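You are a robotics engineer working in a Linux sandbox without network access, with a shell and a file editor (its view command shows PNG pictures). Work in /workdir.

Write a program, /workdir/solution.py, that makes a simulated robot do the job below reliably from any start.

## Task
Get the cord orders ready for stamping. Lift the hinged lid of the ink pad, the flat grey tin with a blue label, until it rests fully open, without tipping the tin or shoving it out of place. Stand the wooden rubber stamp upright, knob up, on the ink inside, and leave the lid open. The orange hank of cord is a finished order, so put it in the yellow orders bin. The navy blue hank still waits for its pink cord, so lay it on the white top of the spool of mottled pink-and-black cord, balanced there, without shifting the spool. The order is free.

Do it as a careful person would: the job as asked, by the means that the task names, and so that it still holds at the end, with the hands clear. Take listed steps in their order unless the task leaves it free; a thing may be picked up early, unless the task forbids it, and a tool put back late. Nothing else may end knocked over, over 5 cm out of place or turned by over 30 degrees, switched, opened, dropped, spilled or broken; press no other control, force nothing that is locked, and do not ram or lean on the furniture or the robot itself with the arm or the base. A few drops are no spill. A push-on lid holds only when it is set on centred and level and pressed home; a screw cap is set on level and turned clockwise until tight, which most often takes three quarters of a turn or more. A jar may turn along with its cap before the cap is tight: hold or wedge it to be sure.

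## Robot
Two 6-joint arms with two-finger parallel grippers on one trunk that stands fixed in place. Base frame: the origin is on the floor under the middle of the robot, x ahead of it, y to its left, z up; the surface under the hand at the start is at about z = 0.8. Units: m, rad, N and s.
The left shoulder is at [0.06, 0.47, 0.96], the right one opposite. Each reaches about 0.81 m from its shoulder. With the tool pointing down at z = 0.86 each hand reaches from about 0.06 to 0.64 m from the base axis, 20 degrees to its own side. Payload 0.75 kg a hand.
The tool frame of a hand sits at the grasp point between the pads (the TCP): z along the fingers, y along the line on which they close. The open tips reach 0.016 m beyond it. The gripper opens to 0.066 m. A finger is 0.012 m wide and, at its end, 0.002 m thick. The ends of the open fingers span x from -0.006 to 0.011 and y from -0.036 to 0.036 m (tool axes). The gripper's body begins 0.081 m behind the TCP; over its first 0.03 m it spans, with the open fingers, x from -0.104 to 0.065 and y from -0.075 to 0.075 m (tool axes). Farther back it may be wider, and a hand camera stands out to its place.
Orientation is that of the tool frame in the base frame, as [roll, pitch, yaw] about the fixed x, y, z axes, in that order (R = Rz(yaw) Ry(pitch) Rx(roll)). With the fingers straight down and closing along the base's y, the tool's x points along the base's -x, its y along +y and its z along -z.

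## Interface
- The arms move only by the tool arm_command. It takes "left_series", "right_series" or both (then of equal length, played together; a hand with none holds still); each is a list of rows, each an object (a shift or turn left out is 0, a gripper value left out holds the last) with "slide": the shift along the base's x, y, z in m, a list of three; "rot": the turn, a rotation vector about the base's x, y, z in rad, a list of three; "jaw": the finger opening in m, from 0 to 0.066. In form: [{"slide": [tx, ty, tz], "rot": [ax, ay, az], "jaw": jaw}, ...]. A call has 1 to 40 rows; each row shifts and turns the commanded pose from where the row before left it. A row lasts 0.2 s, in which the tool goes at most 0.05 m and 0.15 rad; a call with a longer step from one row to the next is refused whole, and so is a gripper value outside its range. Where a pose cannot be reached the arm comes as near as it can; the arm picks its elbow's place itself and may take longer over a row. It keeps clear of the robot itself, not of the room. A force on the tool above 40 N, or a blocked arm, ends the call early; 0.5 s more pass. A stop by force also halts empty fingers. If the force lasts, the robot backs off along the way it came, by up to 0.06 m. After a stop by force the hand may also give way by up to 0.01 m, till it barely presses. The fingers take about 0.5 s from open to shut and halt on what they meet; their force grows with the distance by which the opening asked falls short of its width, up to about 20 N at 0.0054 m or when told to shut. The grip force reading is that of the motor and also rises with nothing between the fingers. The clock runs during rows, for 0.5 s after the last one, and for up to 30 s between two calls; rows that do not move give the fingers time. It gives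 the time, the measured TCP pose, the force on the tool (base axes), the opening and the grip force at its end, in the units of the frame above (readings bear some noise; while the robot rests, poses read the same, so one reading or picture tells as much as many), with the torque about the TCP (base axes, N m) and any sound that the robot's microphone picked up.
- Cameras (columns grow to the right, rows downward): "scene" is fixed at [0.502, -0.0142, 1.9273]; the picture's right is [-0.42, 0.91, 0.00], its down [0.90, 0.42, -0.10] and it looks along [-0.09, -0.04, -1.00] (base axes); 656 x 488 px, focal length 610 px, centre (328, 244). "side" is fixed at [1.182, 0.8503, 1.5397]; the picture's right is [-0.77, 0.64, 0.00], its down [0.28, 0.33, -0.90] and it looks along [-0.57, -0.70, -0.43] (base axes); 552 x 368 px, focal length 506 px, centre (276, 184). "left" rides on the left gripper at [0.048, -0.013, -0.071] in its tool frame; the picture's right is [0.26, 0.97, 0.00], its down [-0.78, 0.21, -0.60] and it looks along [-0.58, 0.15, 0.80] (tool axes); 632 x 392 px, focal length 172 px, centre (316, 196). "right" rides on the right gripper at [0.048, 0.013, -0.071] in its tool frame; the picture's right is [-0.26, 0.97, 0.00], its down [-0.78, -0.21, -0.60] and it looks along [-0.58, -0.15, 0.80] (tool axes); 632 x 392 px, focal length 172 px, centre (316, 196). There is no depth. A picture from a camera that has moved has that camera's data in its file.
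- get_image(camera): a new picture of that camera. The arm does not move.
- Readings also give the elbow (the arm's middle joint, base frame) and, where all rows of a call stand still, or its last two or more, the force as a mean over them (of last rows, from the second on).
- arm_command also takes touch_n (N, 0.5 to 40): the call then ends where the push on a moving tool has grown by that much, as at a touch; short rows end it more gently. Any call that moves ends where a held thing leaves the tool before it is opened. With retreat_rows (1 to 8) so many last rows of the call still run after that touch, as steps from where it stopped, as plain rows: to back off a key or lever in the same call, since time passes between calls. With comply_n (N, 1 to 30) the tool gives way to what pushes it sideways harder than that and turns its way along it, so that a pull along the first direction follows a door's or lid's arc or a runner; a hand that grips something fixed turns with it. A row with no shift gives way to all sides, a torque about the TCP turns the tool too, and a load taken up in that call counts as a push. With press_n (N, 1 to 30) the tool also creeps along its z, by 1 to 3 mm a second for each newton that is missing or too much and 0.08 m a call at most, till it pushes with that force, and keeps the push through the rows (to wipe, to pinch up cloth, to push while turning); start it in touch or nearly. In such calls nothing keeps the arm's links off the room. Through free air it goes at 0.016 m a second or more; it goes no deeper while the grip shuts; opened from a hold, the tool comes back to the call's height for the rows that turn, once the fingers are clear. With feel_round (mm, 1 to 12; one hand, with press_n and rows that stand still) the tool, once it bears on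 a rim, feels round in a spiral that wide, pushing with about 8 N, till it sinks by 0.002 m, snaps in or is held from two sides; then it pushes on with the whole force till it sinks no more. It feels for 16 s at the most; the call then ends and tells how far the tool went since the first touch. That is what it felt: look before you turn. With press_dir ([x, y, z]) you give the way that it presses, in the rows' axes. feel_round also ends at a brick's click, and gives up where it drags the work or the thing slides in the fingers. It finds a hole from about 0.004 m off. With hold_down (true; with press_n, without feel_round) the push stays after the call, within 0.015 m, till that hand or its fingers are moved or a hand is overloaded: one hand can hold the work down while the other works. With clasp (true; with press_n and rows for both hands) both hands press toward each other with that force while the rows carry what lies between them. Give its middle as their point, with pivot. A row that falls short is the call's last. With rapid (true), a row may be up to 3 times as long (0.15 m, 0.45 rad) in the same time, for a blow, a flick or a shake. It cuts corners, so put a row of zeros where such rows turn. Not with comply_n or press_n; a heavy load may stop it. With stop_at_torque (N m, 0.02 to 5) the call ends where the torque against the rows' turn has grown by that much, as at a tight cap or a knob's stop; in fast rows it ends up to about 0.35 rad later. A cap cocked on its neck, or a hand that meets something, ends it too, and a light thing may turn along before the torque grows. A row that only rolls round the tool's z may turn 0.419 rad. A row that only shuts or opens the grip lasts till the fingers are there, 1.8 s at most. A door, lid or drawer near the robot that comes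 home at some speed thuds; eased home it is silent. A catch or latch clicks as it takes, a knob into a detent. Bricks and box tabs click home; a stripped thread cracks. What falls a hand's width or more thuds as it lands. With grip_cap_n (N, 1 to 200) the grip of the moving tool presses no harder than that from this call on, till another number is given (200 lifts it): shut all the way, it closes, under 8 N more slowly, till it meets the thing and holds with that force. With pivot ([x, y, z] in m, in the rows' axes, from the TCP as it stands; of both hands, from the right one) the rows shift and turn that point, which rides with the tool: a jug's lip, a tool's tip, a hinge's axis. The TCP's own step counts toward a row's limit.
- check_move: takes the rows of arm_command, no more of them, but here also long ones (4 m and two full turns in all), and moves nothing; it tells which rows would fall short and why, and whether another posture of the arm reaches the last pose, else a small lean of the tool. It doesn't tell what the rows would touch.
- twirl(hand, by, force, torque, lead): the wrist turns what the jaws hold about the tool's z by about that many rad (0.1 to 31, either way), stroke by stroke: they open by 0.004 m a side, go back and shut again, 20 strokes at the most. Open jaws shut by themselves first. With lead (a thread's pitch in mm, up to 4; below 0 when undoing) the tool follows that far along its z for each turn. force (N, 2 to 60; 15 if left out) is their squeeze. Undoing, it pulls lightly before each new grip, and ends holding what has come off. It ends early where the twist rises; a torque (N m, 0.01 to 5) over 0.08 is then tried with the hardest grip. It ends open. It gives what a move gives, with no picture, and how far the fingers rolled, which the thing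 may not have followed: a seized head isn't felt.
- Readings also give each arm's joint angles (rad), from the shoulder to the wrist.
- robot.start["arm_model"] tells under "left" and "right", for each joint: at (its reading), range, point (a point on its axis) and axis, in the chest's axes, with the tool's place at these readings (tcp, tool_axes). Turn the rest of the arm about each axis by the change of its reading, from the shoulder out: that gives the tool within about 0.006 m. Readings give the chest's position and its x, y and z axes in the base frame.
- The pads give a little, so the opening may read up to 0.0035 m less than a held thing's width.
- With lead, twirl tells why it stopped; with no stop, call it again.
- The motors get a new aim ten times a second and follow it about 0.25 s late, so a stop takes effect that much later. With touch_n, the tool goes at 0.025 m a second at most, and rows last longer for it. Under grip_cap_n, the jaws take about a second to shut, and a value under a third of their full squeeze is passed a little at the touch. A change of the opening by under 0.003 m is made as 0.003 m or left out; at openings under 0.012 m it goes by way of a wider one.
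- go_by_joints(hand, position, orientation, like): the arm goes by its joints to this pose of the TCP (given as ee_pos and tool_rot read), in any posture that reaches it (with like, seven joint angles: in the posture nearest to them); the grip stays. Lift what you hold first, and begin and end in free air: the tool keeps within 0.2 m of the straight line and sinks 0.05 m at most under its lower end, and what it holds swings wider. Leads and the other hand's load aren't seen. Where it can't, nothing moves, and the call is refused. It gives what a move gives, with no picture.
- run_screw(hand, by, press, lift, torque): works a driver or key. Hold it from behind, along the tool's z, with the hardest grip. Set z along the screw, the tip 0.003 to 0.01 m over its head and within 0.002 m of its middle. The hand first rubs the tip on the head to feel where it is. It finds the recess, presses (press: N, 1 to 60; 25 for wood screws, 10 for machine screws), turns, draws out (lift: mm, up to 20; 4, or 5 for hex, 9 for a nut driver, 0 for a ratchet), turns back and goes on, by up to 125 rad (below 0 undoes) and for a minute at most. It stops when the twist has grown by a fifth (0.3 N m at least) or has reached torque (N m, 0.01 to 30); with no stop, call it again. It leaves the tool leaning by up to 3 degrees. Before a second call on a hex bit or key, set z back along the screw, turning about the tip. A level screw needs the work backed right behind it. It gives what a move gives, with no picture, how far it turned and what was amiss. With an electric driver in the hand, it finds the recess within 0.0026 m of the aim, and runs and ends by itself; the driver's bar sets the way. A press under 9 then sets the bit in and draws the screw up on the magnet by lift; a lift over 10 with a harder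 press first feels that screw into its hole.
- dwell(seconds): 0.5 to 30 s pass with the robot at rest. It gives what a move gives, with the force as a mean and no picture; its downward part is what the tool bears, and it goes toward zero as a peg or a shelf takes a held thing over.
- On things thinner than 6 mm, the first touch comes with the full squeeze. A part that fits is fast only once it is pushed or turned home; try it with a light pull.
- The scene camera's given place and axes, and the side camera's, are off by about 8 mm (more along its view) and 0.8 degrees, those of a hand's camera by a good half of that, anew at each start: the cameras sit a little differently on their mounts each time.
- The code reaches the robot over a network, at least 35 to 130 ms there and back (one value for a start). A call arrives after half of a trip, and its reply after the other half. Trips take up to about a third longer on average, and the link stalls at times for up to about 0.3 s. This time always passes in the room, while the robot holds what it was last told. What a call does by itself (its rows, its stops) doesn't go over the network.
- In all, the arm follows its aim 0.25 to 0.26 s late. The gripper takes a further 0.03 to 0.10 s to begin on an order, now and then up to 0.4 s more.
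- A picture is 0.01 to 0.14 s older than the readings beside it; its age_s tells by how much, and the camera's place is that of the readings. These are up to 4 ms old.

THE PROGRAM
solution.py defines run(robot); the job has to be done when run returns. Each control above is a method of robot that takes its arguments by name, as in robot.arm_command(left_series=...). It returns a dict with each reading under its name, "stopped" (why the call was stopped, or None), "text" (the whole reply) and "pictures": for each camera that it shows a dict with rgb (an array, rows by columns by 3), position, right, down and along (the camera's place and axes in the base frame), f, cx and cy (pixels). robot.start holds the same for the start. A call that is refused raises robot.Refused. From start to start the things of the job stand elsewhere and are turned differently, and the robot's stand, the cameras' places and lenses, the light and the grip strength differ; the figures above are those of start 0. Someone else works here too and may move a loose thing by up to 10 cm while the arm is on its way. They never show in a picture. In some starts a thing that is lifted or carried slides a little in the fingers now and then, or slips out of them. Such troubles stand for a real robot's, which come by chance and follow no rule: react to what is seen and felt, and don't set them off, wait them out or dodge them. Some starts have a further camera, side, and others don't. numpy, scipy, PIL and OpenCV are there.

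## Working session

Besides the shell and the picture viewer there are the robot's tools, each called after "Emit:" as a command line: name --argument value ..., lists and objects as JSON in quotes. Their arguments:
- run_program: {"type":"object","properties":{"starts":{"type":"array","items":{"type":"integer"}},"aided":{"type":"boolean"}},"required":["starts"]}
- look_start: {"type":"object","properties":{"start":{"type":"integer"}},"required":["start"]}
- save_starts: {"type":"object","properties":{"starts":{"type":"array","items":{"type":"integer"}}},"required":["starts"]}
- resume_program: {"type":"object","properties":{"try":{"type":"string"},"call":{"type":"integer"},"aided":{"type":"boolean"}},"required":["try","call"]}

Start 0 reads:
time_s: 0.0
left_ee_pos: [0.301, 0.1876, 1.1429]
left_tool_rot: [3.133, -0.005, 3.14]
left_contact_force: [0.7, 0.0, 0.1]
left_wrist_torque: [-0.01, -0.02, 0.0]
left_grip_width: 0.066
left_grip_force: 0.1
left_joint angles: [0.866, 0.093, 0.0, 1.176, 0.0, 1.883, 0.862]
left_elbow: [0.1161, 0.4039, 1.2529]
right_ee_pos: [0.2838, -0.0599, 1.1107]
right_tool_rot: [-3.131, -0.007, -3.14]
right_contact_force: [1.6, 0.2, 0.6]
right_wrist_torque: [-0.03, 0.01, 0.04]
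right_grip_width: 0.066
right_grip_force: 0.1
right_joint angles: [1.07, 0.478, 0.0, 0.712, 0.002, 1.963, 1.068]
right_elbow: [0.152, -0.3019, 1.1991]
chest position: [-0.0001, -0.0001, 0.96]
chest axes: [[1.0, 0.0, 0.0], [0.0, 1.0, 0.0], [0.0, 0.0, 1.0]]
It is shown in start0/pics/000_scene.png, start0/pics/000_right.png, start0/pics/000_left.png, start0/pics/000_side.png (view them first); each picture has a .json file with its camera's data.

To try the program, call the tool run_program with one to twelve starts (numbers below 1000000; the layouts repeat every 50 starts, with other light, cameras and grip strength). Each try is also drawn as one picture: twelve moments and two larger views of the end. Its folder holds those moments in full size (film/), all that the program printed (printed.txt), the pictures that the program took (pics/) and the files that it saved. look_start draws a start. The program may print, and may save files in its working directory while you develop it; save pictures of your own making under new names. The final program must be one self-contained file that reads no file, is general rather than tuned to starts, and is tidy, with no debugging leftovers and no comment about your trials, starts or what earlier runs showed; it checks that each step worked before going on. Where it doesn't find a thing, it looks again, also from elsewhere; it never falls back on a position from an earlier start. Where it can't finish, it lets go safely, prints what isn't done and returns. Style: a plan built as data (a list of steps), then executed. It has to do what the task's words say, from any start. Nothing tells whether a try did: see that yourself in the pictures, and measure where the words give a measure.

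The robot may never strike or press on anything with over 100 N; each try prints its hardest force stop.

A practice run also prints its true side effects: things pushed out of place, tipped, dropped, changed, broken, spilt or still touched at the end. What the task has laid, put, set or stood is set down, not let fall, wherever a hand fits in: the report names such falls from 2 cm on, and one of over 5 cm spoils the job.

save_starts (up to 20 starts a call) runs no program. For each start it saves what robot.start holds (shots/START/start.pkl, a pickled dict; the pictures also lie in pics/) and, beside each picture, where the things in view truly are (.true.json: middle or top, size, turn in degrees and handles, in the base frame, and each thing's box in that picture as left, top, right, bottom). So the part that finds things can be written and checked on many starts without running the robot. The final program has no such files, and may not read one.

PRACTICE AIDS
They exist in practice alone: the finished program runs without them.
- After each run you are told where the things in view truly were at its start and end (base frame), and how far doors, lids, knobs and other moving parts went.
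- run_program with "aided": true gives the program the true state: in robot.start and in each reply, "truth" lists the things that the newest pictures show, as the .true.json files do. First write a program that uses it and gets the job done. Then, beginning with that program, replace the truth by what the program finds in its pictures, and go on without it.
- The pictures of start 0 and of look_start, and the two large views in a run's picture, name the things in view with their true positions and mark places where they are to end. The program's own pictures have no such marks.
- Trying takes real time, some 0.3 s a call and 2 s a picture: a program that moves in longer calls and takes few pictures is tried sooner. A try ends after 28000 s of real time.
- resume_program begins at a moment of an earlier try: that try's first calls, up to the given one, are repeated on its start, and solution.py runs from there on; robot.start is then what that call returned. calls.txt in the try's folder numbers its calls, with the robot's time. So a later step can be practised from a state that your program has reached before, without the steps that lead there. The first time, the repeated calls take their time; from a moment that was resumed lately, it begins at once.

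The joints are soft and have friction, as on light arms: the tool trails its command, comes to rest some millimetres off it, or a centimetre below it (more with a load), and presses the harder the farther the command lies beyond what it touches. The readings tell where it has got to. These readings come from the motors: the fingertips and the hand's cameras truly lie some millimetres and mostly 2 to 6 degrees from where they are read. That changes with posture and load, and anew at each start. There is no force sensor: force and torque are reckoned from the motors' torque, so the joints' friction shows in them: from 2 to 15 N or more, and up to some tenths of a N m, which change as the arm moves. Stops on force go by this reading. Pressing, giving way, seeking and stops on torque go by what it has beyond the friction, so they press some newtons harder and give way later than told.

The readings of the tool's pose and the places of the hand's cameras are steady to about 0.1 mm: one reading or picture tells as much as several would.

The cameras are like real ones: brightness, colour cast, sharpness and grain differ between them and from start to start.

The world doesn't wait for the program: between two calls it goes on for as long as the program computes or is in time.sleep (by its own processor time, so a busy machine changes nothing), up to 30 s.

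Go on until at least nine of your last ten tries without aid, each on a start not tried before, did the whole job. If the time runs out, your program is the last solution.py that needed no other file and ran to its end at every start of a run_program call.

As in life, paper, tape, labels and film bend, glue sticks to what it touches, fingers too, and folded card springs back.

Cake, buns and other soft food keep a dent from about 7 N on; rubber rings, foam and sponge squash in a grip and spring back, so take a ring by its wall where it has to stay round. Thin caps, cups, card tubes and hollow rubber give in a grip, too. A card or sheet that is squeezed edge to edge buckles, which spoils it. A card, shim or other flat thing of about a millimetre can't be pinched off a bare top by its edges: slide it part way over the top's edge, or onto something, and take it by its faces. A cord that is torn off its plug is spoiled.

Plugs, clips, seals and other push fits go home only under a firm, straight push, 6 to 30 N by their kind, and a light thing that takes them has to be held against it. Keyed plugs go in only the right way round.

```bash
cd /workdir; ls -laR . | head -50; cat start0/pics/*.json; nproc; free -g; python3 -c "import cv2, scipy, numpy; print(cv2.__version__, scipy.__version__, numpy.__version__)"; pip list 2>/dev/null
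```

```text
.:
total 16
drwxr-xr-x  4 agent agent 4096 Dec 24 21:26 .
drwxr-xr-x 22 root  root  4096 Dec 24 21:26 ..
drwxr-xr-x  2 agent agent 4096 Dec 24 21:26 pics
drwxr-xr-x  3 agent agent 4096 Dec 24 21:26 start0

./pics:
total 8
drwxr-xr-x 2 agent agent 4096 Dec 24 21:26 .
drwxr-xr-x 4 agent agent 4096 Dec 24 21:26 ..

./start0:
total 12
drwxr-xr-x 3 agent agent 4096 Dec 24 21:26 .
drwxr-xr-x 4 agent agent 4096 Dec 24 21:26 ..
drwxr-xr-x 2 agent agent 4096 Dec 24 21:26 pics

./start0/pics:
total 1528
drwxr-xr-x 2 agent agent   4096 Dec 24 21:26 .
drwxr-xr-x 3 agent agent   4096 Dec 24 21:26 ..
-rw-r--r-- 1 agent agent    197 Jan  1  1970 000_left.json
-rw-r--r-- 1 agent agent 381316 Jan  1  1970 000_left.png
-rw-r--r-- 1 agent agent    199 Jan  1  1970 000_right.json
-rw-r--r-- 1 agent agent 348796 Jan  1  1970 000_right.png
-rw-r--r-- 1 agent agent    198 Jan  1  1970 000_scene.json
-rw-r--r-- 1 agent agent 446002 Jan  1  1970 000_scene.png
-rw-r--r-- 1 agent agent    196 Jan  1  1970 000_side.json
-rw-r--r-- 1 agent agent 354157 Jan  1  1970 000_side.png
{"position": [0.2546, 0.1736, 1.214], "right": [-0.2562, 0.9665, 0.0087], "down": [0.7799, 0.2013, 0.5926], "along": [0.5711, 0.1586, -0.8054], "f": 172.1, "cx": 316.0, "cy": 196.0, "age_s": 0.035}{"position": [0.2353, -0.0465, 1.181], "right": [0.2526, 0.9675, -0.0128], "down": [0.7808, -0.196, 0.5934], "along": [0.5716, -0.1599, -0.8048], "f": 172.1, "cx": 316.0, "cy": 196.0, "age_s": 0.037}{"position": [0.502, -0.0142, 1.9273], "right": [-0.4213, 0.9069, 0.0], "down": [0.9027, 0.4193, -0.0961], "along": [-0.0872, -0.0405, -0.9954], "f": 610.3, "cx": 328.0, "cy": 244.0, "age_s": 0.025}{"position": [1.182, 0.8503, 1.5397], "right": [-0.7718, 0.6358, 0.0], "down": [0.2751, 0.334, -0.9015], "along": [-0.5732, -0.6958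, -0.4327], "f": 505.5, "cx": 276.0, "cy": 184.0, "age_s": 0.045}2
               total        used        free      shared  buff/cache   available
Mem:               3           0           3           0           0           3
Swap:              0           0           0
4.12.0 1.16.1 2.3.5
```

View /workdir/start0/pics/000_scene.png

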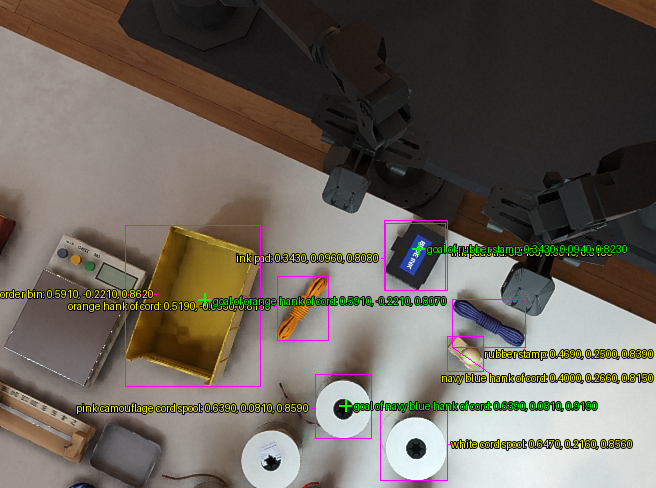

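View /workdir/start0/pics/000_right.png

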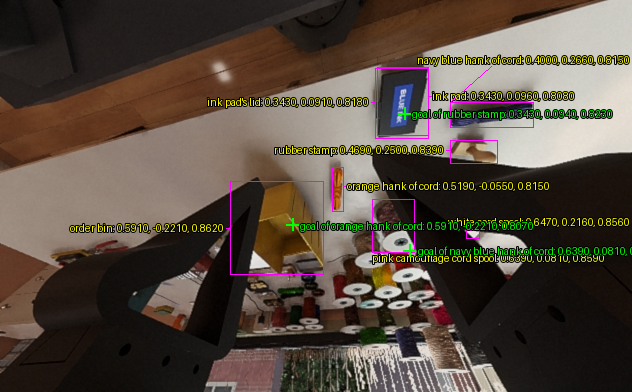

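View /workdir/start0/pics/000_left.png

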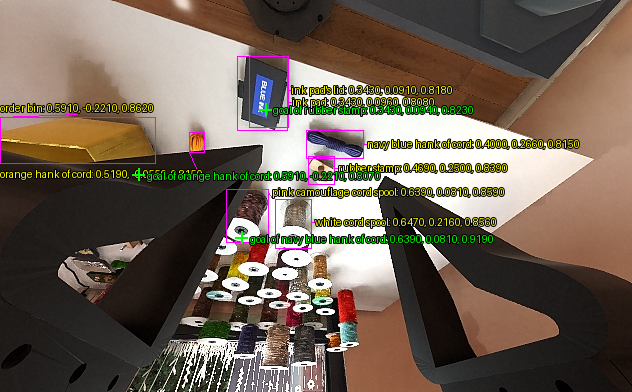

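View /workdir/start0/pics/000_side.png

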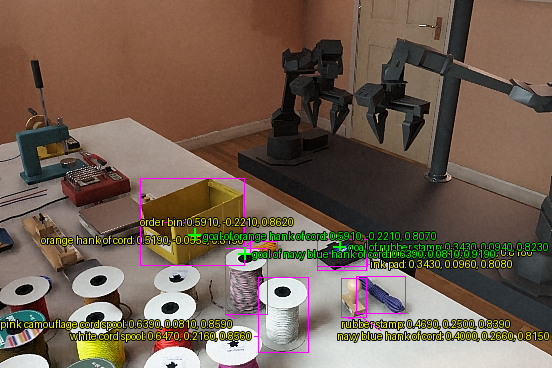

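Emit:
save_starts --starts '[0,1,2,3,4,5,6,7,8,9,10,11,12,13,14,15,16,17,18,19]'

```text
shots/0: start.pkl, pics/000_scene.true.json, pics/000_right.true.json, pics/000_left.true.json, pics/000_side.true.json
shots/1: start.pkl, pics/000_scene.true.json, pics/000_right.true.json, pics/000_left.true.json, pics/000_side.true.json
shots/2: start.pkl, pics/000_scene.true.json, pics/000_right.true.json, pics/000_left.true.json, pics/000_side.true.json
shots/3: start.pkl, pics/000_scene.true.json, pics/000_right.true.json, pics/000_left.true.json, pics/000_side.true.json
shots/4: start.pkl, pics/000_scene.true.json, pics/000_right.true.json, pics/000_left.true.json, pics/000_side.true.json
shots/5: start.pkl, pics/000_scene.true.json, pics/000_right.true.json, pics/000_left.true.json, pics/000_side.true.json
shots/6: start.pkl, pics/000_scene.true.json, pics/000_right.true.json, pics/000_left.true.json, pics/000_side.true.json
shots/7: start.pkl, pics/000_scene.true.json, pics/000_right.true.json, pics/000_left.true.json, pics/000_side.true.json
shots/8: start.pkl, pics/000_scene.true.json, pics/000_right.true.json, pics/000_left.true.json, pics/000_side.true.json
shots/9: start.pkl, pics/000_scene.true.json, pics/000_right.true.json, pics/000_left.true.json, pics/000_side.true.json
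shots/10: start.pkl, pics/000_scene.true.json, pics/000_right.true.json, pics/000_left.true.json, pics/000_side.true.json
shots/11: start.pkl, pics/000_scene.true.json, pics/000_right.true.json, pics/000_left.true.json, pics/000_side.true.json
shots/12: start.pkl, pics/000_scene.true.json, pics/000_right.true.json, pics/000_left.true.json, pics/000_side.true.json
shots/13: start.pkl, pics/000_scene.true.json, pics/000_right.true.json, pics/000_left.true.json, pics/000_side.true.json
shots/14: start.pkl, pics/000_scene.true.json, pics/000_right.true.json, pics/000_left.true.json, pics/000_side.true.json
shots/15: start.pkl, pics/000_scene.true.json, pics/000_right.true.json, pics/000_left.true.json, pics/000_side.true.json
shots/16: start.pkl, pics/000_scene.true.json, pics/000_right.true.json, pics/000_left.true.json, pics/000_side.true.json
shots/17: start.pkl, pics/000_scene.true.json, pics/000_right.true.json, pics/000_left.true.json, pics/000_side.true.json
shots/18: start.pkl, pics/000_scene.true.json, pics/000_right.true.json, pics/000_left.true.json, pics/000_side.true.json
shots/19: start.pkl, pics/000_scene.true.json, pics/000_right.true.json, pics/000_left.true.json, pics/000_side.true.json
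```

```bash
cd /workdir; ls shots/0 shots/0/pics; cat shots/0/pics/000_scene.true.json; echo; python3 -c "
import pickle
d=pickle.load(open('shots/0/start.pkl','rb'))
for k,v in d.items():
    if k=='pictures':
        for c,p in v.items(): print(c,{a:(b if a!='rgb' else b.shape) for a,b in p.items()})
    else: print(k,repr(v))
"
```

```text
shots/0:
pics
start.pkl

shots/0/pics:
000_left.json
000_left.png
000_left.true.json
000_right.json
000_right.png
000_right.true.json
000_scene.json
000_scene.png
000_scene.true.json
000_side.json
000_side.png
000_side.true.json
{"time_s": 0.0, "things": [{"name": "ink pad's lid", "centre": [0.343, 0.091, 0.818], "handles": [[0.339, 0.053, 0.818]], "moves": "turns", "axis": [-1.0, 0.09, 0.0], "pivot": [0.346, 0.132, 0.817], "now": -0.0, "shut_open": [0.0, 130.0], "box": [384, 220, 447, 290]}, {"name": "rubber stamp", "centre": [0.469, 0.25, 0.839], "size": [0.062, 0.032, 0.078], "yaw": 72.0, "tilt": 0, "foot_top_z": [0.8, 0.878], "box": [447, 336, 483, 371]}, {"name": "ink pad", "centre": [0.343, 0.096, 0.808], "size": [0.11, 0.076, 0.017], "yaw": -5.0, "tilt": 0, "foot_top_z": [0.8, 0.817], "box": [385, 223, 445, 290]}, {"name": "orange hank of cord", "centre": [0.519, -0.055, 0.815], "size": [0.134, 0.029, 0.029], "yaw": -12.0, "tilt": 0, "foot_top_z": [0.8, 0.829], "box": [277, 276, 328, 340]}, {"name": "order bin", "centre": [0.591, -0.221, 0.862], "size": [0.15, 0.235, 0.125], "yaw": 97.0, "tilt": 0, "foot_top_z": [0.8, 0.925], "handles": [[0.705, -0.207, 0.865]], "box": [125, 225, 260, 386]}, {"name": "navy blue hank of cord", "centre": [0.4, 0.266, 0.815], "size": [0.134, 0.029, 0.029], "yaw": 85.0, "tilt": 0, "foot_top_z": [0.8, 0.829], "box": [452, 299, 525, 347]}, {"name": "pink camouflage cord spool", "centre": [0.639,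 0.081, 0.859], "size": [0.092, 0.091, 0.118], "yaw": -103.0, "tilt": 0, "foot_top_z": [0.8, 0.918], "box": [315, 374, 371, 438]}, {"name": "white cord spool", "centre": [0.647, 0.216, 0.856], "size": [0.1, 0.099, 0.112], "yaw": -90.0, "tilt": 0, "foot_top_z": [0.8, 0.912], "box": [380, 407, 447, 480]}]}
stopped None
text 'time_s: 0.0\nleft_ee_pos: [0.301, 0.1876, 1.1429]\nleft_tool_rot: [3.133, -0.005, 3.14]\nleft_contact_force: [0.7, 0.0, 0.1]\nleft_wrist_torque: [-0.01, -0.02, 0.0]\nleft_grip_width: 0.066\nleft_grip_force: 0.1\nleft_joint angles: [0.866, 0.093, 0.0, 1.176, 0.0, 1.883, 0.862]\nleft_elbow: [0.1161, 0.4039, 1.2529]\nright_ee_pos: [0.2838, -0.0599, 1.1107]\nright_tool_rot: [-3.131, -0.007, -3.14]\nright_contact_force: [1.6, 0.2, 0.6]\nright_wrist_torque: [-0.03, 0.01, 0.04]\nright_grip_width: 0.066\nright_grip_force: 0.1\nright_joint angles: [1.07, 0.478, 0.0, 0.712, 0.002, 1.963, 1.068]\nright_elbow: [0.152, -0.3019, 1.1991]\nchest position: [-0.0001, -0.0001, 0.96]\nchest axes: [[1.0, 0.0, 0.0], [0.0, 1.0, 0.0], [0.0, 0.0, 1.0]]'
time_s 0.0
left_ee_pos [0.301, 0.1876, 1.1429]
left_tool_rot [3.133, -0.005, 3.14]
left_contact_force [0.7, 0.0, 0.1]
left_wrist_torque [-0.01, -0.02, 0.0]
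left_grip_width 0.066
left_grip_force 0.1
left_joint angles [0.866, 0.093, 0.0, 1.176, 0.0, 1.883, 0.862]
left_elbow [0.1161, 0.4039, 1.2529]
right_ee_pos [0.2838, -0.0599, 1.1107]
right_tool_rot [-3.131, -0.007, -3.14]
right_contact_force [1.6, 0.2, 0.6]
right_wrist_torque [-0.03, 0.01, 0.04]
right_grip_width 0.066
right_grip_force 0.1
right_joint angles [1.07, 0.478, 0.0, 0.712, 0.002, 1.963, 1.068]
right_elbow [0.152, -0.3019, 1.1991]
chest position [-0.0001, -0.0001, 0.96]
chest axes [[1.0, 0.0, 0.0], [0.0, 1.0, 0.0], [0.0, 0.0, 1.0]]
scene {'position': array([ 0.502 , -0.0142,  1.9273]), 'right': array([-0.4213,  0.9069,  0.    ]), 'down': array([ 0.9027,  0.4193, -0.0961]), 'along': array([-0.0872, -0.0405, -0.9954]), 'f': 610.3, 'cx': 328.0, 'cy': 244.0, 'age_s': 0.025, 'rgb': (488, 656, 3)}
right {'position': array([ 0.2353, -0.0465,  1.181 ]), 'right': array([ 0.2526,  0.9675, -0.0128]), 'down': array([ 0.7808, -0.196 ,  0.5934]), 'along': array([ 0.5716, -0.1599, -0.8048]), 'f': 172.1, 'cx': 316.0, 'cy': 196.0, 'age_s': 0.037, 'rgb': (392, 632, 3)}
left {'position': array([0.2546, 0.1736, 1.214 ]), 'right': array([-0.2562,  0.9665,  0.0087]), 'down': array([0.7799, 0.2013, 0.5926]), 'along': array([ 0.5711,  0.1586, -0.8054]), 'f': 172.1, 'cx': 316.0, 'cy': 196.0, 'age_s': 0.035, 'rgb': (392, 632, 3)}
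side {'position': array([1.182 , 0.8503, 1.5397]), 'right': array([-0.7718,  0.6358,  0.    ]), 'down': array([ 0.2751,  0.334 , -0.9015]), 'along': array([-0.5732, -0.6958, -0.4327]), 'f': 505.5, 'cx': 276.0, 'cy': 184.0, 'age_s': 0.045, 'rgb': (368, 552, 3)}
arm_model {'left': {'at': [0.86481, 0.09198, 0.0, 1.1767, 0.0, 1.88356, 0.86289], 'range': [[-3.05433, 3.05433], [-1.81514, 1.22173], [0.0, 0.0], [0.03491, 3.10669], [-3.05433, 3.05433], [-1.8326, 2.19911], [-3.05433, 3.05433]], 'point': [[0.06, 0.47, -0.048], [0.06, 0.47, 0.0], [0.06, 0.47, 0.0], [0.1163, 0.4039, 0.2933], [0.2402, 0.2586, 0.3528], [0.3021, 0.186, 0.3826], [0.3014, 0.1868, 0.2778]], 'axis': [[0.0, 0.0, -1.0], [0.761, 0.6487, 0.0], [0.0, 0.0, 0.0], [0.761, 0.6487, 0.0], [-0.6193, 0.7265, -0.2976], [0.761, 0.6487, 0.0], [0.0069, -0.008, 0.9999]], 'slides': [False, False, False, False, False, False, False], 'tcp': [0.3008, 0.1876, 0.1828], 'tool_axes': [[-1.0, 0.0012, 0.0061], [0.0012, 1.0, 0.008], [-0.0061, 0.008, -0.9999]]}, 'right': {'at': [1.07076, 0.47839, 0.0, 0.71209, 0.00122, 1.96384, 1.06867], 'range': [[-3.05433, 3.05433], [-1.81514, 1.22173], [0.0, 0.0], [0.03491, 3.10669], [-3.05433, 3.05433], [-1.8326, 2.19911], [-3.05433, 3.05433]], 'point': [[0.06, -0.47, -0.0481], [0.06, -0.47, 0.0], [0.06, -0.47, 0.0], [0.1516, -0.3024, 0.2389], [0.2406, -0.1395, 0.3132], [0.2851, -0.058, 0.3503], [0.2844, -0.0591, 0.2456]], 'axis': [[0.0, 0.0, 1.0], [-0.8776, 0.4795, 0.0], [0.0, 0.0, 0.0], [-0.8776, 0.4795, 0.0], [0.4452, 0.8148, 0.3712], [-0.8778, 0.4791, 0.0012], [-0.0071, -0.0106, -0.9999]], 'slides': [False, False, False, False, False, False, False], 'tcp': [0.2838, -0.0601, 0.1506], 'tool_axes': [[-1.0, -0.0017, 0.0064], [-0.0018, 0.9999, -0.0106], [-0.0063, -0.0106, -0.9999]]}}
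```

Emit:
save_starts --starts '[20,21,22,23,24,25,26,27,28,29,30,31,32,33,34]'

```text
shots/20: start.pkl, pics/000_scene.true.json, pics/000_right.true.json, pics/000_left.true.json, pics/000_side.true.json
shots/21: start.pkl, pics/000_scene.true.json, pics/000_right.true.json, pics/000_left.true.json, pics/000_side.true.json
shots/22: start.pkl, pics/000_scene.true.json, pics/000_right.true.json, pics/000_left.true.json, pics/000_side.true.json
shots/23: start.pkl, pics/000_scene.true.json, pics/000_right.true.json, pics/000_left.true.json, pics/000_side.true.json
shots/24: start.pkl, pics/000_scene.true.json, pics/000_right.true.json, pics/000_left.true.json, pics/000_side.true.json
shots/25: start.pkl, pics/000_scene.true.json, pics/000_right.true.json, pics/000_left.true.json, pics/000_side.true.json
shots/26: start.pkl, pics/000_scene.true.json, pics/000_right.true.json, pics/000_left.true.json, pics/000_side.true.json
shots/27: start.pkl, pics/000_scene.true.json, pics/000_right.true.json, pics/000_left.true.json, pics/000_side.true.json
shots/28: start.pkl, pics/000_scene.true.json, pics/000_right.true.json, pics/000_left.true.json, pics/000_side.true.json
shots/29: start.pkl, pics/000_scene.true.json, pics/000_right.true.json, pics/000_left.true.json, pics/000_side.true.json
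shots/30: start.pkl, pics/000_scene.true.json, pics/000_right.true.json, pics/000_left.true.json, pics/000_side.true.json
shots/31: start.pkl, pics/000_scene.true.json, pics/000_right.true.json, pics/000_left.true.json, pics/000_side.true.json
shots/32: start.pkl, pics/000_scene.true.json, pics/000_right.true.json, pics/000_left.true.json, pics/000_side.true.json
shots/33: start.pkl, pics/000_scene.true.json, pics/000_right.true.json, pics/000_left.true.json, pics/000_side.true.json
shots/34: start.pkl, pics/000_scene.true.json, pics/000_right.true.json, pics/000_left.true.json, pics/000_side.true.json
```

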